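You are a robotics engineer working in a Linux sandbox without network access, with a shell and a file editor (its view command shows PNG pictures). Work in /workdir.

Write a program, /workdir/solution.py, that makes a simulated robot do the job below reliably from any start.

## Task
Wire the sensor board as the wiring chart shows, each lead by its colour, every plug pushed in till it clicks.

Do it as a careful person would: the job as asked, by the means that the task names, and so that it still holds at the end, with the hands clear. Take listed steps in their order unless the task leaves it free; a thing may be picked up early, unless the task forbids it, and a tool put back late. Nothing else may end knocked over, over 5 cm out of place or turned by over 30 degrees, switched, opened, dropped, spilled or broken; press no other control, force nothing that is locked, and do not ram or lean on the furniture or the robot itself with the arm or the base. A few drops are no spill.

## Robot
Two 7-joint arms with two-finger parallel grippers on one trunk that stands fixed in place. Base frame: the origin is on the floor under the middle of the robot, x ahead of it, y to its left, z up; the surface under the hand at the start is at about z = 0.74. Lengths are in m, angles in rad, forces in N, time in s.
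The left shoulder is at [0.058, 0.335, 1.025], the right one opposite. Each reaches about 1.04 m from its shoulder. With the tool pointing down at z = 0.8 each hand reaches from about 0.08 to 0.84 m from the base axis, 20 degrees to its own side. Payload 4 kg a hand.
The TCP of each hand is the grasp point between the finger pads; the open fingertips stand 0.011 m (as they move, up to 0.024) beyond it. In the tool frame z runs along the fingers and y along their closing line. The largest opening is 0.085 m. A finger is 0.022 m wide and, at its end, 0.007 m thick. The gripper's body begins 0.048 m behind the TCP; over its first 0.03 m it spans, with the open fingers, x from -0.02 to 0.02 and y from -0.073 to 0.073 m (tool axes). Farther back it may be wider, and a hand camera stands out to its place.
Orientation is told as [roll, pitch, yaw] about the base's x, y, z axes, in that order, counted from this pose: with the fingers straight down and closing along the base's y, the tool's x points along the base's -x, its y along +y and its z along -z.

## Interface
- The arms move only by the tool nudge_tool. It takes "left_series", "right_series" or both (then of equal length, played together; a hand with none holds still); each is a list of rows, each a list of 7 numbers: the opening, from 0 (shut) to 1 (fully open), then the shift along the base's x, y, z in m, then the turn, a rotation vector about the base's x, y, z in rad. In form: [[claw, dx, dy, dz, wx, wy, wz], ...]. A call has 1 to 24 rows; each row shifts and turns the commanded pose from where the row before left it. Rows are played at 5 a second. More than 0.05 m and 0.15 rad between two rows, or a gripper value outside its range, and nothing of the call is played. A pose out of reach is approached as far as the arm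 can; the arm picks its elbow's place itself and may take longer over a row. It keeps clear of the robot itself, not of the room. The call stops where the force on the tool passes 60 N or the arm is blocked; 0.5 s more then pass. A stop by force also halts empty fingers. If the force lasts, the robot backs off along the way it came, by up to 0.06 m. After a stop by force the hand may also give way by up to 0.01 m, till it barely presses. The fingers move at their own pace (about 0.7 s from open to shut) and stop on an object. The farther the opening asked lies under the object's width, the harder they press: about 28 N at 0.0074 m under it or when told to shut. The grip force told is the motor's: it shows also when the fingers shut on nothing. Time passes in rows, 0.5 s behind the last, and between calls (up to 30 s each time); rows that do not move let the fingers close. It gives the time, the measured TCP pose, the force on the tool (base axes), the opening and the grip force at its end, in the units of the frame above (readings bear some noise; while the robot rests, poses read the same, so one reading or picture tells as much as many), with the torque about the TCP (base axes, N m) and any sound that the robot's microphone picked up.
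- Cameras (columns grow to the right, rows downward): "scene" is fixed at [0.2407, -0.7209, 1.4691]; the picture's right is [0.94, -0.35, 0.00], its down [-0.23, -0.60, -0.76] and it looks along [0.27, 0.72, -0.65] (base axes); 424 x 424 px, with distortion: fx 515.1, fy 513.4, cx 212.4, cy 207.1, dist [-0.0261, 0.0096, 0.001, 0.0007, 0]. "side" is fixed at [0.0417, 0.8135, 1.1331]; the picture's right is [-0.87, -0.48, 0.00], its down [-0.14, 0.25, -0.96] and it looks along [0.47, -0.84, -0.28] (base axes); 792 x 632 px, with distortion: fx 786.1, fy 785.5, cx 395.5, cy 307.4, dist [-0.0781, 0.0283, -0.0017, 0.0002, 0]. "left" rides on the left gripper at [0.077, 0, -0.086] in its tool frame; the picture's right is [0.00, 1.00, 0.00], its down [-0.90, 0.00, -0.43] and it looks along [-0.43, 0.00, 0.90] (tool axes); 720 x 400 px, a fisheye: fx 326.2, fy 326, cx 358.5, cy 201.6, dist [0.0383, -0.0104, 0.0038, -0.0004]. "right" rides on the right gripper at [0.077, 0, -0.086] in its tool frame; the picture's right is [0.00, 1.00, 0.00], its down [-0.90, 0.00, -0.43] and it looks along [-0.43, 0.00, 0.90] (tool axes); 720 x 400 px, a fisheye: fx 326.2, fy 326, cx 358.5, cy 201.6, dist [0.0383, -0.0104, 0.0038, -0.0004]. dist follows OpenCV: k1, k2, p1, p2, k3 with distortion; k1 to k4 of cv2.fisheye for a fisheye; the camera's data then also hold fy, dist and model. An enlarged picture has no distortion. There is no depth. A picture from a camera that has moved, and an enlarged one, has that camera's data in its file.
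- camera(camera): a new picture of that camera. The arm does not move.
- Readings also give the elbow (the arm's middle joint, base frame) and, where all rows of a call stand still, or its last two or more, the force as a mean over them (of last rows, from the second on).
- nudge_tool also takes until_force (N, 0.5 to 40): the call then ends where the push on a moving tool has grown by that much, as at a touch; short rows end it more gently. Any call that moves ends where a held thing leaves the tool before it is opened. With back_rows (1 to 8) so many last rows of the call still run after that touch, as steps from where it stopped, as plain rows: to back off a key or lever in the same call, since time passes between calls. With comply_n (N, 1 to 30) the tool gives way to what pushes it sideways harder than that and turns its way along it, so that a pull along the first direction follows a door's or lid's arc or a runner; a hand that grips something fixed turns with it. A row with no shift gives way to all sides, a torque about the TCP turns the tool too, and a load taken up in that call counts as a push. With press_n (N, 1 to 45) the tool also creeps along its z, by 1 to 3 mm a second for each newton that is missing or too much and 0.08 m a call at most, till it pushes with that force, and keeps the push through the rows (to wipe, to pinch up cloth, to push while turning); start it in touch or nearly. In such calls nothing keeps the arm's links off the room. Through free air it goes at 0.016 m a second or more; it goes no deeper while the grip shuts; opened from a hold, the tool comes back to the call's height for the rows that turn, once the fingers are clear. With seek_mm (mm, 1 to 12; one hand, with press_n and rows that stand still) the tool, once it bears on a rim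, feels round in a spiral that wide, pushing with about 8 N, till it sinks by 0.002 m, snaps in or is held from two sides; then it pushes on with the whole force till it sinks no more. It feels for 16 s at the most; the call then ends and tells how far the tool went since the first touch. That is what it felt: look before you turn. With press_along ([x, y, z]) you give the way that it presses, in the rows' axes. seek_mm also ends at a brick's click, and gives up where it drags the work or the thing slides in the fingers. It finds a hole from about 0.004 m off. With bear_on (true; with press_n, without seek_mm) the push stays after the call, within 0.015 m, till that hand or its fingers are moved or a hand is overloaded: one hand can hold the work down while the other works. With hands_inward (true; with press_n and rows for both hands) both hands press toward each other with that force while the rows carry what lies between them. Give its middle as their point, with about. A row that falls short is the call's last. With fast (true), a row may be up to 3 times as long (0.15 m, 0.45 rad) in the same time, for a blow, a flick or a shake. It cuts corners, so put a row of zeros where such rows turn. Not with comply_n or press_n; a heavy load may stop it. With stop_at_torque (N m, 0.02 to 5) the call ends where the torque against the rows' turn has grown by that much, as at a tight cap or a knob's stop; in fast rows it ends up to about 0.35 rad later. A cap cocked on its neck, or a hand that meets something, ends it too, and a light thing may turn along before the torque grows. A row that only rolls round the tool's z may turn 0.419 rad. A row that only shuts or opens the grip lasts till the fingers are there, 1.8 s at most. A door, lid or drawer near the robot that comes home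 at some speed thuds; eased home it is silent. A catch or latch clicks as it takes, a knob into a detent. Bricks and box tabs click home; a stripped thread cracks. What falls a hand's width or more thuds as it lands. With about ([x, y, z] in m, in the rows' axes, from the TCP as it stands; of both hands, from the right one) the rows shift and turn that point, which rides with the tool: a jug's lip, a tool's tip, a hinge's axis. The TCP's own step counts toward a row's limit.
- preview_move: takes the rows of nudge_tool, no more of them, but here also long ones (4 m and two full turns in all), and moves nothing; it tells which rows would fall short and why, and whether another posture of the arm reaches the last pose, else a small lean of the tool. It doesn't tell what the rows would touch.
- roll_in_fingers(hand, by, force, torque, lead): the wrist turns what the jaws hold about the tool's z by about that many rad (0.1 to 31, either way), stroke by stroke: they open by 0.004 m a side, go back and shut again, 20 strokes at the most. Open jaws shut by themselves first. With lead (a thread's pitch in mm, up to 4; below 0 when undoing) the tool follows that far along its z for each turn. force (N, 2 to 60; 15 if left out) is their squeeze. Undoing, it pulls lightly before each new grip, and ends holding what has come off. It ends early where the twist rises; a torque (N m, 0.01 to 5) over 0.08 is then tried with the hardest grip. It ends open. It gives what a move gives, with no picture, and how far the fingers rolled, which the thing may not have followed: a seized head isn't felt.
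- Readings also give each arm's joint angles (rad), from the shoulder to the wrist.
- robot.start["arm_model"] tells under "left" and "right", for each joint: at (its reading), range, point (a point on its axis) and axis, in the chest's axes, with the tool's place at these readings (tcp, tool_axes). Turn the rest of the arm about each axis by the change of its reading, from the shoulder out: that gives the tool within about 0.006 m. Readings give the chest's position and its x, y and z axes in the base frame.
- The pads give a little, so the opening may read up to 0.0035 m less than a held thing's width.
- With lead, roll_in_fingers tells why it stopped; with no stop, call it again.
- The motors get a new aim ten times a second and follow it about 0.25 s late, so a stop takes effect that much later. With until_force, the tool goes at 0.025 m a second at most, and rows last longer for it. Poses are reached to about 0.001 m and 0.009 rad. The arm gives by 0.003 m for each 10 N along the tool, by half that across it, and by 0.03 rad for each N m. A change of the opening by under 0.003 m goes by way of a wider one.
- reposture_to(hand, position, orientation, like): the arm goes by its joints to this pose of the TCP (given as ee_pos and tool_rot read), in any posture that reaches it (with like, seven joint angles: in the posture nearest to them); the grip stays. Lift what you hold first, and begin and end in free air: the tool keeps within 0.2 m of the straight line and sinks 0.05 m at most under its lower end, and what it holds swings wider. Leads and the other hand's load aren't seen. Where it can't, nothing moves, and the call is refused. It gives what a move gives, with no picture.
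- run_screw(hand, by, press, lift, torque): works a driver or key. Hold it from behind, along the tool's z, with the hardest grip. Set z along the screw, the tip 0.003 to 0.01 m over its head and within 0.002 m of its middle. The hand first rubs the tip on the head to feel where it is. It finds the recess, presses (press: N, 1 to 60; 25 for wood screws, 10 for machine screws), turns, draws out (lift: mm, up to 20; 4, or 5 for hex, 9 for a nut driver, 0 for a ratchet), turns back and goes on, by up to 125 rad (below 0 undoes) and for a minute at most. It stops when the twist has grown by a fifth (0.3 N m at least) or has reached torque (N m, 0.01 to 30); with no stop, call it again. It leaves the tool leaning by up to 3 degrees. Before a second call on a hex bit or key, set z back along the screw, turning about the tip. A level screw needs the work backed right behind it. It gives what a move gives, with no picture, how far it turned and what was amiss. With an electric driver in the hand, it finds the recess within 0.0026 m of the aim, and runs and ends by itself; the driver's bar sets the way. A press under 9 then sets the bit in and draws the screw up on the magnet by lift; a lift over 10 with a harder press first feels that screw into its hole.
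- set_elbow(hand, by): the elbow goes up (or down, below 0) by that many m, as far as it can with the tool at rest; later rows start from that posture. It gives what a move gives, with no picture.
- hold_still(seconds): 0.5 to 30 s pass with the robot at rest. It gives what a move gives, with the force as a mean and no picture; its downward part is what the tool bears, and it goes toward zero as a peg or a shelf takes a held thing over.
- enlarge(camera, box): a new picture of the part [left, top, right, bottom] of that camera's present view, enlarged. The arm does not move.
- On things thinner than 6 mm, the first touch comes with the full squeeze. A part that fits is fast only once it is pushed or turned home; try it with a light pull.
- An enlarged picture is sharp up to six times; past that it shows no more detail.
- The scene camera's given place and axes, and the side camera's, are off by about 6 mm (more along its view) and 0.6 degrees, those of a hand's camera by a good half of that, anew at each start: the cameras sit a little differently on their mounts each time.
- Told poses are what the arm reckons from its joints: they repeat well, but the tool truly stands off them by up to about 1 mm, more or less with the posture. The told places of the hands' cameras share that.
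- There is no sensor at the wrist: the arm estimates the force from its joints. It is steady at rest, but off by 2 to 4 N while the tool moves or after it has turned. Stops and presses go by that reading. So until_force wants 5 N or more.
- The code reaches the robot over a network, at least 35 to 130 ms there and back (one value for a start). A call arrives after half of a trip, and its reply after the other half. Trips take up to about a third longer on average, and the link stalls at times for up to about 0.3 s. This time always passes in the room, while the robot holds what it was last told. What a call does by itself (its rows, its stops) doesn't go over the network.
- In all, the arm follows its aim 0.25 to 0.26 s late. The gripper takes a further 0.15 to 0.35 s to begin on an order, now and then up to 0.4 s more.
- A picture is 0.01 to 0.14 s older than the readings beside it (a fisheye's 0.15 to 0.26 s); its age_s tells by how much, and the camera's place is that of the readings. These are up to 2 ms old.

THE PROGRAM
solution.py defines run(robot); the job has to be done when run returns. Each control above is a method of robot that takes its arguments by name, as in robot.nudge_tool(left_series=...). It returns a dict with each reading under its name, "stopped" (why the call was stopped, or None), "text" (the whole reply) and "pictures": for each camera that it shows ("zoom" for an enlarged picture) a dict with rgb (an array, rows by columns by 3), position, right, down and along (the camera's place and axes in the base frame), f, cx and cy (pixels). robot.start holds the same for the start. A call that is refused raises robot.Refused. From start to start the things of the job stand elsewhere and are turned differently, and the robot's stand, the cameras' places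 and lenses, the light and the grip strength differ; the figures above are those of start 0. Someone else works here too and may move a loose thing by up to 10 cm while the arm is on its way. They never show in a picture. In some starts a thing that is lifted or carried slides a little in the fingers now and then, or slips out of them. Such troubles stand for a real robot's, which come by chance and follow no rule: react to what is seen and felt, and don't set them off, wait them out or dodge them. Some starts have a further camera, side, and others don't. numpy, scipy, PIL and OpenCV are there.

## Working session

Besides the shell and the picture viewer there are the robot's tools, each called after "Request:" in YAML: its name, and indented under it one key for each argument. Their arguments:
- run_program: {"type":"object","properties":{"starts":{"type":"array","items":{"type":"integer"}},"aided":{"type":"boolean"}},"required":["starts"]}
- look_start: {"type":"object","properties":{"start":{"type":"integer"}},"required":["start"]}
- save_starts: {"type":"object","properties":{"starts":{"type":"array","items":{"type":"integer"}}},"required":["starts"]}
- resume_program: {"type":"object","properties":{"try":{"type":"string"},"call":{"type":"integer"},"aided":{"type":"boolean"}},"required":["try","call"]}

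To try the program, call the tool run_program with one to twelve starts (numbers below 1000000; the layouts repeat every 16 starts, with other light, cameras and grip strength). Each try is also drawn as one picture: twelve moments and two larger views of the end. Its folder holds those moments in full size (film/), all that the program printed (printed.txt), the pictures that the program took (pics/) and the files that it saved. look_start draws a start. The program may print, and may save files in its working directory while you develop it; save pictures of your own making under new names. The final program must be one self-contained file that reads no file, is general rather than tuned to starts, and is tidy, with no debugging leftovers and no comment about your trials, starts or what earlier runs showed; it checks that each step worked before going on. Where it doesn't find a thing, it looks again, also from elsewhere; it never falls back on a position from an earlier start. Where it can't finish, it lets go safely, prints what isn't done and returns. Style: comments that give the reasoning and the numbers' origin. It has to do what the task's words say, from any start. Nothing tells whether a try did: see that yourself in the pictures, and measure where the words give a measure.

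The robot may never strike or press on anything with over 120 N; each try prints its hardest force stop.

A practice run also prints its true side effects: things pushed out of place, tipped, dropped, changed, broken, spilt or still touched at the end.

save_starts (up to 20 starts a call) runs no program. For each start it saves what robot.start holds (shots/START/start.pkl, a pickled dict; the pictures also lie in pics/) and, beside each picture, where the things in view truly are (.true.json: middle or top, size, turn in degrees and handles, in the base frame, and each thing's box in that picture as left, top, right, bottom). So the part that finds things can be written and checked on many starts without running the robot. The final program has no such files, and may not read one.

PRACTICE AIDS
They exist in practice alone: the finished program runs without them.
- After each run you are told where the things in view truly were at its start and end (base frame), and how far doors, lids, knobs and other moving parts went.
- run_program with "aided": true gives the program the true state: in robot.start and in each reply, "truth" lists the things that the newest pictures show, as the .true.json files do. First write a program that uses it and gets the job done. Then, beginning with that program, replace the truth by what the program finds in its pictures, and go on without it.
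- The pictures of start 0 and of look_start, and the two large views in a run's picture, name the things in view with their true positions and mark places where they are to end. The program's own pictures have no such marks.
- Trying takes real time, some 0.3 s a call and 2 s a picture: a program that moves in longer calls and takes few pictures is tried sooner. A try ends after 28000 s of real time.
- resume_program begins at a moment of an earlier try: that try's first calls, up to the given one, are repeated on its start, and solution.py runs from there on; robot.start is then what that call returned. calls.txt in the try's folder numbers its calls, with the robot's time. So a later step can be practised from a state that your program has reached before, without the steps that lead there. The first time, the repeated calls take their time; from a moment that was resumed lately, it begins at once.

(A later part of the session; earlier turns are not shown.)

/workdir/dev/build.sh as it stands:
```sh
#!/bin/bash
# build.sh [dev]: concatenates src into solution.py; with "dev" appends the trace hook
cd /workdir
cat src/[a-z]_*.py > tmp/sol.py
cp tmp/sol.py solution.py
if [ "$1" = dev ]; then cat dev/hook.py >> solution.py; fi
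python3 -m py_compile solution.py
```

```bash
cd /workdir && cat src/a_head.py src/b_view.py
```

```text
"""Wire the sensor board as its chart shows.

The program calibrates both hand cameras on the robot's own finger pads, finds
the sockets, reads the chart and the device labels, and then plugs in one lead
after the other. Each plug is gripped from above, measured in the fingers, set
before its socket and pushed in until it clicks. Lengths are in m, angles in
rad, forces in N; all places are in the base frame unless a comment says else.
"""
import re
from collections import Counter, namedtuple
from functools import cached_property, partial
from itertools import islice

import cv2
import numpy as np
from scipy import ndimage
from scipy.optimize import least_squares, linear_sum_assignment, minimize
from scipy.sparse.csgraph import dijkstra
from scipy.spatial.transform import Rotation

HANDS = ("left", "right")
SIDE = {"left": 1.0, "right": -1.0}
UP = np.array([0.0, 0.0, 1.0])

# The robot, from its description.
TABLE_Z = 0.74
MAX_OPENING = 0.085
TOOL_DOWN = np.diag([-1.0, 1.0, -1.0])
CAMERA_IN_TOOL = np.array([0.077, 0.0, -0.086])
FINGER_HALF_WIDTH = 0.011
FINGER_THICKNESS = 0.007

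# The parts, measured in enlarged pictures. A plug, counted from its tip: black
# nose to 11 mm, steel collar to 22 mm, then the coloured body and its boot.
PLUG_RADIUS = 0.0075
NOSE_RADIUS = 0.004
CABLE_RADIUS = 0.0022
PLUG_PROFILE = ((0.022, 0.0072), (0.043, 0.0072), (0.046, 0.0042), (0.055, 0.0032))
PLUG_LENGTH = PLUG_PROFILE[-1][0]
BODY_AT = 0.033
LYING_Z = TABLE_Z + PLUG_RADIUS
CABLE_Z = TABLE_Z + CABLE_RADIUS
# The shortest and the longest cable, boot to boot. It holds its plug out for about 70 mm.
CABLE_LENGTH, LONGEST_CABLE = 0.54, 0.61
STIFF_LENGTH = PLUG_LENGTH + 0.07
# All sockets lie in one upright plane, 50 mm over the table.
SOCKET_Z = TABLE_Z + 0.05
SEATED_DEPTH = 0.011
PORT_PITCH = 0.034
PORT_COUNT = 6
# The rail carries devices from 0.15 to 0.42 m on both sides of the block.
DEVICES_AT = 0.29
# The table's front edge lies this far before the sockets.
TABLE_DEPTH = 0.35
# The chart stands roughly this far behind the block and this high.
CHART_BEHIND = 0.2
CHART_Z = TABLE_Z + 0.16

# A hue in degrees, and how far from it a pixel's hue may be.
Colour = namedtuple("Colour", "hue spread")
Lead = namedtuple("Lead", "name colour sockets")
Plug = namedtuple("Plug", "tip axis score")
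# A place to take hold of a lead. axis and slack lead along it to the plug's tip,
# gap is how high over the table the fingertips stay, and risk is 0 if nothing
# is in their way, else 1 or more.
Handle = namedtuple("Handle", "point axis radius slack gap risk", defaults=(0.0,))

BLOCK_YELLOW = Colour(47.0, 12.0)


class Setback(Exception):
    """A step did not work; the job can go on after a new look."""


class GiveUp(Exception):
    """The job cannot go on."""


# A fit that breaks down on an odd picture is a setback like any other.
SETBACKS = (Setback, ValueError, IndexError, cv2.error)


def unit(v):
    v = np.asarray(v, float)
    return v / np.linalg.norm(v, axis=-1, keepdims=True)


def heading(yaw, pitch=0.0):
    return np.array([np.cos(yaw) * np.cos(pitch), np.sin(yaw) * np.cos(pitch), np.sin(pitch)])


def yaw_of(v):
    return float(np.arctan2(v[1], v[0]))


def excess(value):
    return np.maximum(value, 0.0)


def wrap(angle):
    return (angle + np.pi) % (2 * np.pi) - np.pi


def frame(axis):
    """Rows: the axis, the level direction to its left, and the one above it."""
    left = unit(np.cross(UP, axis))
    return np.array([axis, left, np.cross(axis, left)])


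def grid(*ranges):
    return np.stack(np.meshgrid(*ranges, indexing="ij"), -1).reshape(-1, len(ranges))


def disc(diameter):
    return cv2.getStructuringElement(cv2.MORPH_ELLIPSE, (diameter | 1, diameter | 1))


def blobs(mask, least_area):
    """The (column, row) pixels of each connected patch, the largest first."""
    count, labels, stats, _ = cv2.connectedComponentsWithStats(mask.astype(np.uint8))
    large = [i for i in range(1, count) if stats[i, cv2.CC_STAT_AREA] >= least_area]
    large.sort(key=lambda i: -stats[i, cv2.CC_STAT_AREA])
    return [np.argwhere(labels == i)[:, ::-1].astype(float) for i in large]


# ---------------------------------------------------------------- pictures

class View:
    """A hand camera's picture, white-balanced so that the table reads about 1."""

    def __init__(self, picture, grey, shift=(0.0, 0.0, 0.0)):
        self.picture = picture
        self.origin = np.asarray(picture["position"], float) + shift
        self.axes = np.array([picture[k] for k in ("right", "down", "along")], float)
        self.focal = np.array([picture["f"], picture.get("fy", picture["f"])])
        self.centre = np.array([picture["cx"], picture["cy"]])
        self.fisheye = picture.get("model") == "fisheye"
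        rgb = cv2.GaussianBlur(picture["rgb"].astype(np.float32), (0, 0), 0.6)
        rgb /= np.asarray(grey, np.float32)
        self.light = rgb.mean(2)
        self.value = rgb.max(2)
        self.hue = cv2.cvtColor(rgb, cv2.COLOR_RGB2HSV)[..., 0]
        # The added 0.1 keeps the grain of dark pixels from passing for colour.
        self.saturation = (self.value - rgb.min(2)) / (self.value + 0.1)
        self.masks = {}

    def _stretch(self, angle):
        return 1 + sum(k * angle ** (2 * i + 2) for i, k in enumerate(self.picture["dist"]))

    def project(self, points):
        c = (np.asarray(points) - self.origin) @ self.axes.T
        if self.fisheye:
            r = np.maximum(np.hypot(c[..., 0], c[..., 1]), 1e-9)
            angle = np.arctan2(r, c[..., 2])
            scale = angle * self._stretch(np.minimum(angle, 1.5)) / r
        else:
            scale = 1 / np.maximum(c[..., 2], 1e-4)
        return c[..., :2] * scale[..., None] * self.focal + self.centre

    def rays(self, pixels):
        q = (np.asarray(pixels, float) - self.centre) / self.focal
        depth = np.ones(q.shape[:-1])
        if self.fisheye:
            r = np.maximum(np.linalg.norm(q, axis=-1), 1e-9)
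            angle = r
            for _ in range(6):
                angle = r / self._stretch(angle)
            q, depth = q * (np.sin(angle) / r)[..., None], np.cos(angle)
        return unit(np.concatenate([q, depth[..., None]], -1)) @ self.axes

    def on_plane(self, pixels, point, normal):
        rays = self.rays(pixels)
        return self.origin + rays * ((point - self.origin) @ normal / (rays @ normal))[..., None]

    def shows(self, points):
        pixels = self.project(points)
        return np.all((pixels >= 0) & (pixels <= np.array(self.light.shape[::-1]) - 1), -1)

    def sample(self, image, points, outside=0.0):
        return sample_pixels(image, self.project(points), outside)

    def tint(self, colour):
        """Saturation where the hue is this colour's."""
        return self.saturation * np.clip((colour.spread - hues_apart(self.hue, colour.hue)) / 4 + 0.5, 0, 1)

    def mask(self, colour):
        """0 to 1: greys stay under a saturation of 0.15, the leads reach 0.45 or more."""
        if colour not in self.masks:
            self.masks[colour] = np.clip((self.tint(colour) - 0.15) / 0.2, 0, 1)
        return self.masks[colour]


def hues_apart(one, other):
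    return np.abs((one - other + 180) % 360 - 180)


def colour_among(hue, others):
    """A colour reaches half way to the next hue on either side, and 25 degrees at most."""
    above, below = (min([25.0] + [side * (each - hue) % 360 / 2 for each in others]) for side in (1, -1))
    return Colour(float(hue + (above - below) / 2), float(above + below) / 2)


def sample_pixels(image, pixels, outside=0.0):
    return ndimage.map_coordinates(image, [pixels[..., 1], pixels[..., 0]], order=1, cval=outside)


def sheet(corner, across, down, width, height, step):
    """Points of a flat sheet, as rows by columns by 3, for a rectified picture."""
    columns = np.arange(0, width, step)[None, :, None] * across
    rows = np.arange(0, height, step)[:, None, None] * down
    return corner + columns + rows


def square(middle, half):
    """A level sheet round a point, at 1 mm a pixel."""
    return sheet(middle - [half, half, 0], [1, 0, 0], [0, 1, 0], 2 * half, 2 * half, 0.001)


def table_grey(picture):
    """The table fills the upper middle of the picture when the hand points down."""
    rgb = picture["rgb"]
    height, width = rgb.shape[:2]
    pixels = rgb[height // 20:height // 2, width // 6:-width // 6].reshape(-1, 3).astype(float)
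    plain = (pixels.min(1) > 0.7 * pixels.max(1)) & (pixels.max(1) > 50)
    return np.median(pixels[plain] if plain.any() else pixels, 0)


def pad_edges(opening):
    """Edges of the open pads in the tool frame: points, their direction and the
    way to the brighter side. A pad is 22 by 37.5 mm and ends 11 mm beyond the
    TCP; its light back plate lies 1.5 to 6.9 mm behind the gripping face."""
    y = opening / 2
    edges = (((0.011, y + 0.0015, -0.0243), (0.011, y + 0.0015, 0.007), (0, 1, 0), 12),
             ((0.011, y + 0.0069, -0.0243), (0.011, y + 0.0069, -0.004), (0, -1, 0), 10),
             ((0.011, y + 0.0025, -0.0263), (0.011, y + 0.0059, -0.0263), (0, 0, 1), 5),
             ((-0.0105, y, -0.02), (-0.0105, y, 0.006), (-1, 0, 0), 10),
             ((-0.007, y, 0.011), (0.007, y, 0.011), (0, 0, 1), 8))
    one = np.array([(p, unit(np.subtract(b, a)), bright)
                    for a, b, bright, count in edges for p in np.linspace(a, b, count)])
    return np.concatenate([one, one * [1, -1, 1]]).transpose(1, 0, 2)


def camera_offset(view, tcp, rot, opening):
    """How far the camera truly sits from its told place (tool frame), and the
    fit's quality, 0 to 1. The told place is off by several mm, which is more
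    than a socket forgives; the pads in the picture show by how much."""
    points, along, bright = pad_edges(opening)
    base, ahead, aside = (view.project(tcp + p @ rot.T)
                          for p in (points, points + 1e-4 * along, points + 1e-4 * bright))
    normal = unit((ahead - base)[:, ::-1] * [-1, 1])
    normal *= np.sign(np.sum(normal * (aside - base), 1))[:, None]
    sharp = np.log(view.light + 0.06)

    def contrast(offset_mm, image):
        pixels = view.project(tcp + (points - offset_mm[..., None, :] / 1000) @ rot.T)
        step = sample_pixels(image, pixels + normal) - sample_pixels(image, pixels - normal)
        return np.tanh(step / 0.4).mean(-1)

    # The search spans four times the stated error; blurring widens its basin.
    coarse = grid(np.arange(-10, 11.0), np.arange(-10, 11.0), np.arange(-16, 17.0))
    blurred = cv2.GaussianBlur(sharp, (0, 0), 1.7)
    best = coarse[np.argmax(contrast(coarse, blurred))]
    simplex = best + np.vstack([np.zeros(3), 0.6 * np.eye(3)])
    fit = minimize(lambda mm: -contrast(mm, sharp), best, method="Nelder-Mead",
                   options={"initial_simplex": simplex, "xatol": 0.02, "fatol": 1e-4})
    return fit.x / 1000, -fit.fun
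```

```bash
cd /workdir && cat tmp/x3.py; echo ------; cat tmp/x4.py; echo -----; cat tmp/x2.py; echo ----; cat dev/hook.py; echo ---; cat dev/off.py; cat dev/ed.py
```

```text
import sys; sys.path[:0]=['/workdir/dev','/workdir/tmp']
from ov import *
from scipy.sparse.csgraph import dijkstra
def path(points,axes,start):
    apart = points[None] - points[:, None]
    length = np.linalg.norm(apart, axis=2)
    in_line = np.abs(np.einsum("ijk,ik->ij", apart, axes)) / np.maximum(length, 1e-9)
    joined = np.minimum(in_line, in_line.T) > np.interp(length, (0.008, 0.01, 0.04, 0.07), (0.5, 0.9, 0.9, 1.0))
    first = np.linalg.norm(points - start, axis=1).argmin()
    way, before = dijkstra((length**1.5) * joined, indices=first, return_predecessors=True)
    return way,before
ims=[]
for run in sys.argv[1:]:
    r,board,leads,sockets,plugged,views,n=next(iter(steps(run)))
    T=S.Table(views(),board,{l:[] for l in leads},[])
    for v in T.views:
        rgb=cv2.GaussianBlur(v.picture['rgb'].astype(np.float32),(0,0),.3)
        cp={l:S.cable_points(v,l.colour,T.area) for l in leads}
        col={l:np.median(np.stack([v.sample(rgb[...,k],cp[l][0]) for k in range(3)],-1),0) for l in leads if len(cp[l][0])}
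        marks=[]
        for l in leads:
            if not T.plugs[l] or T.view_of(T._middle(l)) is not v: continue
            for p in T.plugs[l][:]:
                pts,ax=cp[l]; way,bef=path(pts,ax,p.tip-.06*p.axis)
                k=np.flatnonzero(bef>=0)
                line=np.concatenate([np.linspace(pts[i],pts[bef[i]],int(np.linalg.norm(pts[i]-pts[bef[i]])/.001)+2) for i in k])
                c=np.stack([v.sample(rgb[...,k],line) for k in range(3)],-1)
                for o in col:
                    if o is l: continue
                    near=np.linalg.norm(line[:,None]-cp[o][0],axis=2).min(1)<.008
                    d=col[o]-col[l]; t=(c-col[l])@d/(d@d)
                    for q,tt in zip(line[near&(t>.3)],t[near&(t>.3)]): marks.append((q,l,o,tt))
        # cluster
        marks.sort(key=lambda m:-m[3]); kept=[]
        for m in marks:
            if all(np.linalg.norm(m[0]-k[0])>.008 or k[1]is not m[1] for k in kept): kept.append(m)
        sites=[]
        for m in kept:
            if all(np.linalg.norm(m[0]-s)>.025 for s in sites): sites.append(m[0])
        for s in sites:
            a=S.sheet(s+[.035,.035,0],[0,-1,0],[-1,0,0],.07,.07,.00035); p=v.project(a).astype(np.float32)
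            im=cv2.remap(v.picture['rgb'],p[...,0],p[...,1],cv2.INTER_CUBIC)[:200,:200].copy()
            y=12
            for q,l,o,tt in kept:
                u=(s[1]+.035-q[1])/.00035,(s[0]+.035-q[0])/.00035
                if 0<u[0]<200 and 0<u[1]<200:
                    cv2.circle(im,(int(u[0]),int(u[1])),2,(255,255,255) if tt>.55 else (0,0,0),-1)
                    cv2.putText(im,f"{l.name[-1]}<{o.name[-1]} {tt:.2f} @{int(u[0])},{int(u[1])}",(2,y),0,.4,(255,255,255),1); y+=12
            cv2.putText(im,run[-3:],(2,195),0,.4,(255,255,0),1); ims.append(im)
c=9
while len(ims)%c: ims.append(0*ims[0])
cv2.imwrite('/workdir/tmp/m.png',np.vstack([np.hstack(ims[i:i+c]) for i in range(0,len(ims),c)])[...,::-1])
------
import sys,time; sys.path[:0]=['/workdir/dev','/workdir/tmp']
from ov import *
for run in sys.argv[1:]:
    r,board,leads,sockets,plugged,views,n=next(iter(steps(run)))
    T=S.Table(views(),board,{l:[] for l in leads},[]); t=time.time()
    print(run[-3:],end=' ')
    for l in leads:
        for p in sorted(T.plugs[l],key=lambda p:board.front(p.tip)):
            f,a,b=T.lie(l,p)
            print(f"{l.name[-1]}({1000*board.front(f):.0f}/{1000*board.leftward(f):.0f})"+''.join(x.name[-1] for x in a)+'|'+''.join(x.name[-1] for x in b),end=' ')
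    print(round(time.time()-t,1))
-----
import sys,re,pickle,glob,os; sys.path[:0]=['/workdir/dev','/workdir/tmp']
from off import *
for d in sorted(sum([glob.glob('/workdir/runs/'+p+'_*') for p in sys.argv[1:]],[])):
    j=pickle.load(open(d+'/job.pkl','rb')); b=S.Board(j['middle'],j['yaw'])
    L=open(d+'/trace.txt').read().split('\n'); cur=None
    for l in L:
        if l.startswith('   > table'): prev,last=globals().get('last'),l
        m=re.match(r'## plug_in \[(\w+), lead (\d), Plug\(tip (\[.*?\]) yaw (-?\d+).*?\), (.*?), (\[.*?\])\]',l)
        if m: cur=dict(h=m[1],l=m[2],tip=np.array(eval(m[3])),yaw=int(m[4]),s=m[5],land=np.array(eval(m[6])),ok=False,th=0)
        elif l.startswith('## plug_in') or l.startswith('## shift'): cur=None
        elif cur and 'clicked' in l: cur['ok']=True
        elif cur and 'thud' in l: cur['th']+=l.count('thud')
        elif cur and l.startswith('   > table'):
            if cur['ok']:
                t=re.search(cur['l']+r': ([^|]*)',l); s=j['sockets'][cur['s']]
                ps=[list(map(int,p.split('/'))) for p in re.search(cur['l']+r': ([^|]*)',prev)[1].split()]
                ps=sorted([b.point(p[0]/1000,p[1]/1000,.7475) for p in ps],key=lambda p:np.linalg.norm(p-cur['tip']))
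                side=np.cross(S.heading(np.radians(cur['yaw'])),ps[-1]-ps[0])[2]*np.sign(b.leftward(cur['land'])-b.leftward(s))
                print('nat ' if side>.015 else 'crs ' if side<-.015 else '??? ',os.path.basename(d)[-3:],cur['h'][0],cur['l'],'sock %4.0f'%(1000*b.leftward(s)),'from %3.0f/%4.0f/%4d'%(1000*b.front(cur['tip']),1000*b.leftward(cur['tip']),cur['yaw']),'plan %3.0f/%4.0f'%(1000*b.front(cur['land']),1000*b.leftward(cur['land'])),'yaw %4.0f'%np.degrees(S.yaw_of(cur['land']-S.mirrored(S.SHOULDER,cur['h']))),'got',t[1] if t else None,'thud'*cur['th'])
            cur=None
----


# ==== DEV HOOK (not in the final file) ====
import time as _t, pickle as _pk, traceback as _tb
_LOG=[]; _N=[0]; _OUT=open('trace.txt','w'); _T0=_t.time()
def _f(x):
    if isinstance(x,Plug): return f"Plug(tip {np.round(x.tip,4).tolist()} yaw {np.degrees(yaw_of(x.axis)):.0f} pitch {np.degrees(np.arcsin(x.axis[2])):.1f} sc {x.score:.2f})"
    if isinstance(x,Handle): return f'H({np.round(x.point[:2],3).tolist()} yaw {np.degrees(yaw_of(x.axis)):.0f} s {x.slack:.3f}'+(f' risk {x.risk:.1f})' if x.risk else ')')
    if isinstance(x,Lead): return x.name
    if isinstance(x,View): return 'V'
    if isinstance(x,np.ndarray): return str(np.round(x,4).tolist()) if x.size<20 else f'arr{x.shape}'
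    if isinstance(x,(list,tuple)): return '['+', '.join(_f(y) for y in x)+']'
    if isinstance(x,dict): return '{'+', '.join(_f(k)+': '+_f(v) for k,v in x.items())+'}'
    if isinstance(x,(float,np.floating)): return f'{x:.4g}'
    return str(x)[:60]
def _w(*a): print(*a,file=_OUT,flush=True)
class _Spy:
    def __init__(s,r): s._r=r; s.start=r.start; s.Refused=r.Refused; _LOG.append(('start',{},s._strip(r.start)))
    def _strip(s,rep):
        return {k:({c:{a:b for a,b in p.items() if a!='rgb'} for c,p in v.items()} if k=='pictures' else v) for k,v in rep.items()}
    def __getattr__(s,name):
        def call(**kw):
            try: rep=getattr(s._r,name)(**kw)
            except s.Refused as e:
                _N[0]+=1; _w(_N[0],name,'REFUSED',e); raise
            _N[0]+=1; _LOG.append((name,kw,s._strip(rep)))
            h=kw.get('hand') or kw.get('camera') or ('left' if 'left_series' in kw else 'right')
            ex=[l[:150] for l in rep['text'].split('\n') if not l.startswith(('time','left_','right_','chest','taken')) and 'joints allow' not in l and 'its own' not in l]
            if h+'_ee_pos' in rep:
                _w(_N[0],name[:5],h[0],f"t{rep['time']:.0f}",rep[h+'_ee_pos'],np.round(rep[h+'_tool_rot'],2).tolist(),'F',rep[h+'_ft_force'],'op',rep[h+'_opening'],'q',np.round(rep[h+'_joint angles'],1).tolist(),*ex)
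            else: _w(_N[0],name[:7],h[0],*ex)
            return rep
        return call
def _trace(owner,name,args=True):
    fn=getattr(owner,name) if not isinstance(owner,dict) else owner[name]
    def g(*a,**k):
        r=fn(*a,**k)
        _w('   >',name,_f([x for x in a if isinstance(x,(str,Lead))]) if args else '','=',_f(r)[:900]); return r
    if isinstance(owner,dict): owner[name]=g
    else: setattr(owner,name,g)
def _pre(name):
    fn=getattr(Job,name)
    def g(self,*a,**k):
        _w('##',name,_f([x for x in a if not callable(x)])[:200]); return fn(self,*a,**k)
    setattr(Job,name,g)
for _n in ('plug_in','shift','squeeze','lay_down','recover','check_seated','push_home'): _pre(_n)
for _n in ('camera_offset','fit_lying_plug','fit_held_plug','match_names','pick_ports','shows_plugged'): _trace(globals(),_n,False)
_ex=Job.extraction
def _extr(self,lead,plug):
    r=_ex(self,lead,plug)
    if len(self.free_sockets(lead))==2: _w('   > extr',lead.name[-1],f'{self.board.front(body_of(plug))*1000:.0f}',r[0],None if r[1] is None else f'{self.board.front(r[1])*1000:.0f}/{self.board.leftward(r[1])*1000:.0f}')
    return r
Job.extraction=_extr
_lo=Job.look_over
def _look(self):
    _lo(self); b=self.board
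    _w('   > table',' | '.join(l.name[-1]+': '+' '.join(f'{b.front(body_of(p))*1000:.0f}/{b.leftward(body_of(p))*1000:.0f}/{np.degrees(yaw_of(p.axis)):.0f}' for p in ps) for l,ps in self.table.plugs.items() if ps))
    _pk.dump(dict(middle=b.middle,yaw=b.yaw,leads=[(l.name,tuple(l.colour),l.sockets) for l in self.leads],sockets=self.sockets),open('job.pkl','wb'))
Job.look_over=_look
_cl=Job.clearest
def _clear(self,lead,handles,view,p):
    _w('   > clutter',self.detours[lead],''.join(f'({a.risk:.1f})' if a.risk else 'H' if a.gap>.003 else 'o' for a in (self.table.access(lead,h,view) for h in handles[:14]))); return _cl(self,lead,handles,view,p)
Job.clearest=_clear
_play=Arms.play
def _pl(self,hand,rows,**o):
    if not _FILM or len(rows)<20 or self.opening[hand]>0 or o: return _play(self,hand,rows,**o)
    for i in range(0,len(rows),12):
        _play(self,hand,rows[i:i+12])
        if self.state['stopped']: return
        if _FILM[0]>0 and self.pose(hand)[0][2]>.95: self.robot.camera(camera='scene'); _FILM[0]-=1
_FILM=[]; Arms.play=_pl
_fs=find_sockets
def find_sockets(view,board,around,hw,hh):
    r=_fs(view,board,around,hw,hh); _w('   > sockets',[(round(float(board.leftward(p)-board.leftward(around))*1000,1),round(float(p[2]-around[2])*1000,1),round(float(s),2)) for p,s in r]); return r
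_print=print
def print(*a,**k):
    if 'file' not in k:
        _w('PRINT',*a); t=str(a[0])
        if t.startswith('Chart'): return
        if 'clicked' in t: _print(t[5]+('p' if 'into port' in t else 'd'),end=' '); return
        if 'shifted' in t: _print(t[5]+'~'+t.split()[6],end=' '); return
        if 'is caught' in t: _print(f'[{_N[0]}caught]',end=' '); return
        if 'once more' in t: _print(f'[{_N[0]}home '+t.split()[-6]+('p' if 'in port' in t else 'd')+']',end=' '); return
        if t.startswith('Setback'):
            for k,v in (('no room','R'),('plainly','P'),('way down','D'),('slipped','slip'),('shut to','W'),('not click','NC'),('squarely','SQ'),('too near','NB'),('within reach','-'),('meet the board','MB'),('fell short','FS'),('not be pushed','NH')):
                if k in t: _print(f'[{_N[0]}{v}]',end=' '); return
            _print(f'[{_N[0]}'+t[8:].replace('the ','').replace('stopped','')[:58]+']',end=' '); return
    _print(*a,**k)
_run=run
def run(robot):
    try: _run(_Spy(robot))
    except Exception: _print(_tb.format_exc()); _w(_tb.format_exc())
    finally:
        _pk.dump(_LOG,open('log.pkl','wb')); _print('real s',round(_t.time()-_T0))
---
"""offline access to a run: views with corrected cameras"""
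import sys, os, pickle, glob, numpy as np, cv2, json
sys.path[:0]=['/workdir/dev','/workdir/tmp']
from lib import loadpic, rpy
import sol as S
class Run:
    def __init__(s,folder):
        s.f='/workdir/runs/'+folder.rstrip('/'); s.log=pickle.load(open(s.f+'/log.pkl','rb'))
        st=s.log[0][2]; s.grey={}; s.off={}
        for h in S.HANDS:
            p=loadpic(f'{s.f}/pics/000_{h}.png'); s.grey[h]=S.table_grey(p)
            s.off[h],q=S.camera_offset(S.View(p,s.grey[h]),np.array(st[h+'_ee_pos']),rpy(st[h+'_tool_rot']),st[h+'_opening'])
        files=[x for x in sorted(glob.glob(s.f+'/pics/*.png'),key=lambda f:int(os.path.basename(f).split('_')[0])) if '/000_' not in x]
        pos={x:np.array(json.load(open(x[:-3]+'json'))['position']) for x in files}
        s.shots=[]; state=st; used=set()
        for n,(name,kw,rep) in enumerate(s.log):
            if 'left_ee_pos' in rep: state=rep
            if name in('camera','enlarge'):
                p=list(rep['pictures'].values())[0]; key=list(rep['pictures'])[0]
                c=[x for x in files if x not in used and x.endswith(key+'.png') and np.abs(pos[x]-p['position']).max()<2e-4]
                if c: used.add(c[0]); s.shots.append((n,kw['camera'],c[0],state))
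    def pose(s,i):
        n,h,f,st=s.shots[i]; return np.array(st[h+'_ee_pos']),rpy(st[h+'_tool_rot'])
    def view(s,i):
        n,h,f,st=s.shots[i]
        return S.View(loadpic(f),s.grey[h],s.pose(i)[1]@s.off[h])
    def find(s,num):
        return [i for i,x in enumerate(s.shots) if x[2].split('/')[-1].startswith(f'{num:03d}_')][0]
    def v(s,num): return s.view(s.find(num))
def sub(path, old, new, many=False):
    s=open(path).read(); assert s.count(old)>=1, (path, old[:70]); assert many or s.count(old)==1, (path,'many',old[:70])
    open(path,'w').write(s.replace(old,new))
def between(path, a, b, new):
    s=open(path).read(); i=s.index(a); j=s.index(b,i) if b else len(s); open(path,'w').write(s[:i]+new+s[j:])
A,B,C,D,E,F,G,H,I=('/workdir/src/'+n for n in 'a_head.py b_view.py c_board.py d_plug.py e_table.py f_arms.py g_grip.py h_survey.py i_job.py'.split())
```

```bash
cd /workdir && cat src/f_arms.py src/g_grip.py; cat tmp/ov.py
```

```text
# ---------------------------------------------------------------- arms

# With the wrist as it starts, its last joint is at its limit when the hand
# faces the board. The flipped wrist (joints 5 and 7 half a turn on, joint 6
# mirrored, elbow outward) leaves nearly half a turn free each way. The flip is
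# made with the hand tilted almost into line with the forearm, where it is short.
FLIP_PLACE = np.array([0.47, 0.33, 1.05])
FLIP_TILT = 0.8
FLIPPED = [-1.7, 0.42, -2.07, 2.31, -1.83, -0.57, -1.27]
PARK_PLACE = np.array([0.32, 0.56, 1.1])
SHOULDER = np.array([0.058, 0.335, 1.025])
WRIST_BEHIND_TCP = 0.31


def mirrored(point, hand):
    return point * [1, SIDE[hand], 1]


def tool_rot(yaw, tilt=0.0, roll=0.0):
    """The hand faces yaw, with its camera behind; tilt swings the fingers forward."""
    return Rotation.from_euler("ZXY", [yaw, roll, -tilt]).as_matrix() @ TOOL_DOWN


def tool_angles(hand, rot):
    """Yaw, tilt and roll. Yaw is counted so that no turn passes the wrist's
    stop, which lies where the hand faces its own elbow."""
    yaw, roll, pitch = Rotation.from_matrix(rot @ TOOL_DOWN).as_euler("ZXY")
    forearm = -0.7 * SIDE[hand]
    return np.array([forearm + wrap(yaw - forearm), -pitch, roll])


def strain_at(hand, wrist, yaw):
    """0 for an easy pose, 1 to 2 near the arm's limits, more beyond them. From
    shoulder to wrist the two links allow 0.24 to 0.735 m; the hand can face up
    to 2.9 rad away from its arm's bearing."""
    arm = wrist - mirrored(SHOULDER, hand)
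    length = np.linalg.norm(arm, axis=-1)
    twist = np.abs(wrap(yaw - np.arctan2(arm[..., 1], arm[..., 0])))
    return (12 * excess(length - 0.64) + 300 * excess(length - 0.72)
            + 12 * excess(0.33 - length) + 1.5 * excess(twist - 2.3))


def strain(hand, pose):
    tcp, rot = pose
    return strain_at(hand, tcp - WRIST_BEHIND_TCP * rot[:, 2], tool_angles(hand, rot)[0])


def other(hand):
    return HANDS[1 - HANDS.index(hand)]


def raised(pose, by):
    return pose[0] + by * UP, pose[1]


def camera_pose(place, rot):
    return place - rot @ CAMERA_IN_TOOL, rot


class Arms:
    """Moves by poses, (TCP, rotation), and pictures with corrected cameras."""

    def __init__(self, robot):
        self.robot = robot
        self.state = robot.start
        self.opening = {hand: MAX_OPENING for hand in HANDS}
        self.grey, self.offset = {}, {}
        self.sounds = Counter()

    def pose(self, hand):
        rot = Rotation.from_euler("xyz", self.state[hand + "_tool_rot"]).as_matrix() @ TOOL_DOWN
        return np.array(self.state[hand + "_ee_pos"]), rot

    def width(self, hand):
        return self.state[hand + "_opening"]

    def heard(self, *sounds):
        """How often these sounds came since they were last asked for."""
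        return sum(self.sounds.pop(sound, 0) for sound in sounds)

    def _note(self, reply):
        self.sounds.update(re.findall("[a-z]+", str(reply.get("heard", ""))))
        return reply

    def angles(self, hand):
        """As tool_angles, but the last joint tells on which side of its stop the
        hand is. It reads 0 where the hand faces along the forearm, about 1.2 rad inward."""
        angles = tool_angles(hand, self.pose(hand)[1])
        about = -SIDE[hand] * (self.state[hand + "_joint angles"][6] + 1.2)
        return np.r_[about + wrap(angles[0] - about), angles[1:]]

    def _rows(self, hand, poses, step, turn):
        rows, (tcp, rot), end = [], self.pose(hand), self.angles(hand)
        for goal, goal_rot in poses:
            start, end = end, tool_angles(hand, goal_rot)
            # The elbow can make room for a small turn, which so never goes the long way round.
            if abs(wrap(end[0] - start[0])) < 0.8:
                end[0] = start[0] + wrap(end[0] - start[0])
            count = int(max(np.linalg.norm(goal - tcp) / step, np.abs(end - start).sum() / turn)) + 1
            shift = (goal - tcp) / count
            for angles in np.linspace(start, end, count + 1)[1:]:
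                after = tool_rot(*angles)
                rows.append([self.opening[hand] / MAX_OPENING, *map(float, shift),
                             *map(float, Rotation.from_matrix(after @ rot.T).as_rotvec())])
                rot = after
            tcp = goal
        return rows

    def play(self, hand, rows, **options):
        self.state = self._note(self.robot.nudge_tool(**{hand + "_series": rows}, **options))
        if "left the tool" in str(self.state["stopped"]):
            raise Setback(f"a lead slipped out of the {hand} hand")

    def move(self, hand, *poses, opening=None, step=0.045, turn=0.145, settle=False):
        """Through the poses in straight lines. A picture is up to 0.26 s older than
        its readings and the arm lags as much, so settle waits two rows more."""
        if opening is not None:
            self.opening[hand] = opening
        goal, goal_rot = poses[-1]
        # Rows count from the commanded pose, which lies off the true one after a
        # touch; a second go makes up for that.
        for way in (poses, poses[-1:]):
            rows = self._rows(hand, way, step, turn) + [self._still(hand)] * (2 if settle else 0)
            for first in range(0, len(rows), 24):
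                self.play(hand, rows[first:first + 24])
                if self.state["stopped"]:
                    raise Setback(f"the {hand} hand was {self.state['stopped']}")
            tcp, rot = self.pose(hand)
            if np.linalg.norm(tcp - goal) < 0.006 and Rotation.from_matrix(rot @ goal_rot.T).magnitude() < 0.06:
                return
        raise Setback(f"the {hand} hand fell short of its goal")

    def _still(self, hand):
        return [self.opening[hand] / MAX_OPENING] + [0.0] * 6

    def feel(self, hand, shift, force, step=0.004):
        """A slow straight move that ends when the push has grown by that force."""
        tcp, rot = self.pose(hand)
        self.play(hand, self._rows(hand, [(tcp + shift, rot)], step, 1.0), until_force=force)
        return bool(self.state["stopped"])

    def tow(self, hand, poses, force):
        """Slowly through the poses; False if it ends early because the pull has grown by that force."""
        rows = self._rows(hand, poses, 0.03, 0.1)
        for first in range(0, len(rows), 24):
            self.play(hand, rows[first:first + 24], until_force=force)
            if self.state["stopped"]:
                return False
        return True

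    def grip(self, hand, opening):
        self.opening[hand] = opening
        self.play(hand, [self._still(hand)] * 2)

    def can_reach(self, hand, *poses):
        try:
            reply = self._note(self.robot.preview_move(**{hand + "_series": self._rows(hand, poses, 1.0, 1.5)}))
        except self.robot.Refused:
            return False
        return "would fall short" not in reply["text"]

    def flip(self, hand):
        """Into the flipped posture, unless shoulder and wrist are still in it."""
        for further in (0.0, 0.1, -0.1):
            joints = self.state[hand + "_joint angles"]
            if joints[1] > 0 > joints[5]:
                return
            self.move(hand, (mirrored(FLIP_PLACE, hand), tool_rot(0.0, FLIP_TILT + further)))
            try:
                self.state = self.robot.reposture_to(hand=hand, position=self.state[hand + "_ee_pos"],
                                                     orientation=self.state[hand + "_tool_rot"], like=FLIPPED)
            except self.robot.Refused as refusal:
                print(f"The {hand} wrist did not flip: {refusal}.")

    def park(self, hand):
        park = mirrored(PARK_PLACE, hand)
        if np.linalg.norm(self.pose(hand)[0] - park) > 0.02:
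            self.move(hand, (park, tool_rot(0.0)), opening=MAX_OPENING)

    def calibrate(self, hand, picture):
        self.grey[hand] = table_grey(picture)
        self.offset[hand], quality = camera_offset(View(picture, self.grey[hand]), *self.pose(hand), self.width(hand))
        # Pads that are found score 0.7 or more, on any background.
        return quality > 0.62

    def view(self, hand, picture):
        return View(picture, self.grey[hand], self.pose(hand)[1] @ self.offset[hand])

    def look(self, hand):
        return self.view(hand, self._note(self.robot.camera(camera=hand))["pictures"][hand])

    def zoom(self, hand, point, size):
        """An enlarged picture, size pixels of the fisheye's wide, round a point."""
        tcp, rot = self.pose(hand)
        first = self.robot.start["pictures"][hand]
        first_rot = Rotation.from_euler("xyz", self.robot.start[hand + "_tool_rot"]).as_matrix() @ TOOL_DOWN
        # Carry the point back to where the camera stood for its first picture.
        local = (point - tcp) @ rot - self.offset[hand]
        pixel = View(first, self.grey[hand]).project(self.robot.start[hand + "_ee_pos"] + first_rot @ local)
        left, top = np.clip(pixel - size / 2, 0, np.array(first["rgb"].shape[1::-1]) - size).astype(int).tolist()
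        reply = self._note(self.robot.enlarge(camera=hand, box=[left, top, left + size, top + size]))
        return self.view(hand, reply["pictures"]["zoom"])



# ---------------------------------------------------------------- grips

# The fingers lean forward by 11 degrees: that keeps the gripper's body 9 mm or
# more off the devices and the beacon's lamp when the plug is home.
TILT = 0.19
# With nearly shut fingers the tips end 23.5 mm beyond the TCP.
FINGERTIP = 0.0235
# The pads' middle takes the plug on its coloured body, this far behind the tip.
GRIPS_AT = (0.034, 0.031, 0.038)
# Openings that pass a plug by 2.5 mm a side, and that just hold it without a squeeze.
NARROW, CAGE = 0.02, 0.0155
# The board's outline as (top, how far it stands out, how far from the block's
# middle it begins): the rail, the faces, and the parts on top of the devices.
BOARD_STEPS = ((TABLE_Z + 0.015, 0.015, 0.0), (TABLE_Z + 0.095, 0.0, 0.0), (TABLE_Z + 0.175, -0.012, 0.12))


def hand_outline(opening):
    """Points of the gripper in its tool frame. Fingers and links are given as
    sections (z, half size in x, half size in y), as seen in pictures of it."""
    half = opening / 2
    sections = np.array([(-0.085, 0.02, 0.05), (-0.06, 0.02, 0.0615 + 0.28 * half), (-0.035, 0.02, 0.046 + 0.6 * half),
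                         (-0.012, 0.014, half + 0.029), (0.0155, FINGER_HALF_WIDTH, half + 0.013),
                         (FINGERTIP, FINGER_HALF_WIDTH, half + FINGER_THICKNESS)])
    fingers = grid(np.linspace(-1, 1, 5), np.linspace(-1, 1, 11), np.r_[sections[:, 0], np.arange(-0.08, 0.02, 0.005)])
    for column in (0, 1):
        fingers[:, column] *= np.interp(fingers[:, 2], sections[:, 0], sections[:, column + 1])
    body = [0.044 * heading(turn) + z * UP for turn in np.arange(0, 6.28, 0.26) for z in (-0.085, -0.12, -0.16)]
    return np.vstack([fingers, body, grid((0.06, 0.08, 0.1), (-0.017, 0.0, 0.017), (-0.075, -0.095, -0.115))])


def grip_pose(handle, tilt=0.0, roll=0.0, opening=0.0):
    """The pads' middle line runs through the handle, and the lowest corner of
    the fingertips keeps its gap."""
    rot = tool_rot(yaw_of(handle.axis), tilt, roll)
    lowest = np.abs(rot[2]) @ [FINGER_HALF_WIDTH, opening / 2 + FINGER_THICKNESS, FINGERTIP]
    return handle.point + (TABLE_Z + handle.gap + lowest - handle.point[2]) / rot[2, 2] * rot[:, 2], rot


def plug_grip(handle):
    """The grip for plugging in. The hand tilts with the plug, but only half way
    with one that its cable props up, as that sinks when it is touched."""
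    return grip_pose(handle, TILT + max(handle.axis[2], handle.axis[2] / 2))


def pinch(handle, facing):
    """The grip for shifting, with the hand facing the plug's tip (1) or away from it (-1)."""
    return grip_pose(handle._replace(axis=facing * handle.axis))


def plug_at(handle):
    return Plug(handle.point + handle.slack * handle.axis, handle.axis, 1.0)


def into_tool(plug, pose):
    tcp, rot = pose
    return Plug((plug.tip - tcp) @ rot, plug.axis @ rot, plug.score)


def out_of_tool(held, pose):
    tcp, rot = pose
    return Plug(tcp + rot @ held.tip, rot @ held.axis, held.score)


def holding_pose(held, tip, yaw, roll=0.0):
    """The pose that puts the held plug level, facing yaw, with its tip there."""
    rot = tool_rot(yaw, TILT, roll)
    rot = Rotation.align_vectors([heading(yaw)], [rot @ held.axis])[0].as_matrix() @ rot
    return tip - rot @ held.tip, rot


def aloft(hand, point, height):
    """The pose that high over a point of the table. The higher it is, the more the
    fingers tilt away from the shoulder: so the arm reaches, and the lead hangs straight down."""
    tcp = np.r_[point[:2], TABLE_Z + height]
    yaw = yaw_of(tcp - mirrored(SHOULDER, hand))
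    tilt = min(np.arange(TILT, 1.35, 0.05),
               key=lambda tilt: strain(hand, (tcp, tool_rot(yaw, tilt))) + 0.5 * abs(tilt - TILT - 1.4 * height))
    return tcp, tool_rot(yaw, tilt)


def clearance(board, seated, pose, opening):
    """How far a hand that comes straight down to this pose stays off the board
    and off the plugs in the seated sockets."""
    tcp, rot = pose
    points = tcp + hand_outline(opening) @ rot.T
    front, left, z = board.front(points), board.leftward(points), points[:, 2]
    gaps = [np.where((z < top) & (np.abs(left) >= begin), front - out, 1.0) for top, out, begin in BOARD_STEPS]
    for socket in seated:
        beside = np.maximum(np.abs(left - board.leftward(socket)) - PLUG_RADIUS, front - PLUG_LENGTH + SEATED_DEPTH)
        gaps.append(np.where(z < SOCKET_Z + PLUG_RADIUS + 0.003, beside, 1.0))
    return np.min(gaps)


def way_in(board, seated, handle):
    """The poses that bring the fingers round a lying plug, last the grip, and
    the plug's handle by then; or None. The knuckles need 70 mm beside a plug.
    Nearer the board the hand leans away from it, slides the plug out between
    loose fingers, and then stands up straight."""
    if clearance(board, seated, plug_grip(handle), opening_for(handle)) > 0.004:
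        return [plug_grip(handle)], handle
    left = frame(handle.axis)[1]
    side = np.sign(left @ board.inward)
    for roll in side * np.arange(0.1, 0.4, 0.05):
        down = grip_pose(handle, 0.0, roll, NARROW)
        # The upper finger has to reach down to the plug's middle, or it rides over it.
        deep = handle.gap + abs(roll) * (CAGE + FINGER_THICKNESS) < PLUG_RADIUS + 0.0006
        if deep and clearance(board, seated, down, NARROW) > 0.002:
            for slide in np.arange(0.005, 0.1, 0.005):
                moved = handle._replace(point=handle.point - side * slide * left)
                poses = [grip_pose(h, 0.0, roll, CAGE) for h in (handle, moved)] + [plug_grip(moved)]
                if all(clearance(board, seated, pose, CAGE) > 0.006 for pose in poses[1:]):
                    return [down] + poses, moved
    return None
import sys,re,pickle; sys.path[:0]=['/workdir/dev','/workdir/tmp']
from off import *
def steps(name):
    """yield (run, board, leads, sockets, plugged, views, callno) for each overview"""
    r=Run(name); j=pickle.load(open(r.f+'/job.pkl','rb'))
    board=S.Board(j['middle'],j['yaw']); H=[l[1] for l in j['leads']]
    leads=[S.Lead(l[0],S.Colour(*l[1]) if isinstance(l[1],tuple) else S.Colour(float(l[1]),min([30.]+[S.hues_apart(l[1],h)/2 for h in H if h!=l[1]])),l[2]) for l in j['leads']]
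    lines=open(r.f+'/trace.txt').read().split('\n')
    nums=[int(l.split()[0]) for l in lines if l[:1].isdigit() and l.split()[0].isdigit() and 'REFUSED' not in l]
    idx={nums[n-1]:i for i,(n,h,f,_) in enumerate(r.shots)}
    plugged=set(); cams=[]
    r.idx=idx
    for l in lines:
        m=re.match(r'(\d+) camera',l)
        if m: cams.append(int(m.group(1)))
        m=re.match(r'PRINT .*clicked into (.*)\.',l)
        if m: plugged.add(m.group(1))
        m=re.match(r'PRINT .*come out of (.*)\.',l)
        if m: plugged.discard(m.group(1))
        if l.startswith('   > table'):
            yield r,board,leads,j['sockets'],set(plugged),(lambda c=cams[-2:]:[r.view(idx[x]) for x in c]),cams[-1]
```

```bash
cd /workdir && ls runs | tail -20 && dev/build.sh dev && python tmp/x3.py 020_start10{0,1,3,4,6,7} 020_start110 && python tmp/x4.py 020_start10{0,1,3,4,6,7} 020_start110
```

```text
018_start50
018_start51
018_start52
018_start54
019_start15
019_start37
019_start46
019_start51
020_start100
020_start101
020_start102
020_start103
020_start104
020_start105
020_start106
020_start107
020_start108
020_start109
020_start110
020_start111
100 1(84/457)|3 1(84/457)3| 3(124/340)| 3(116/338)| 4(84/-388)| 4(72/-388)| 5(180/-426)| 5(172/-424)| 6(220/414)| 6(212/412)| 1.1
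101 1(192/381)| 1(188/383)| 3(292/289)| 3(286/291)| 4(52/-422)| 4(52/-422)| 5(336/-426)| 5(336/-426)| 6(184/410)31|3 1.2
103 1(83/363)| 1(76/363)| 3(275/367)| 3(275/367)| 4(244/-438)| 4(244/-438)| 5(124/-310)|4 5(124/-310)4| 6(372/482)| 6(372/482)| 1.3
104 1(224/379)6| 1(224/379)6| 3(88/396)1| 3(84/395)1| 4(44/-396)| 4(44/-396)| 5(375/-390)| 5(375/-390)| 6(100/419)| 6(100/419)| 1.3
106 1(108/337)| 1(124/343)| 3(132/360)| 3(128/359)| 4(241/-346)5|5 4(236/-348)5|5 5(132/-366)| 5(124/-362)| 6(348/444)| 6(348/444)| 1.3
107 1(46/376)| 1(16/398)| 3(256/440)| 3(256/440)| 4(209/-330)| 4(204/-332)| 5(200/-421)4| 5(200/-421)|4 6(84/364)3| 6(84/364)3| 1.3
110 1(72/393)| 1(64/393)| 3(232/298)|6 3(232/298)6| 4(44/-459)| 4(28/-467)| 5(388/-362)| 5(382/-366)| 6(256/424)3| 6(248/424)|3 1.2
```

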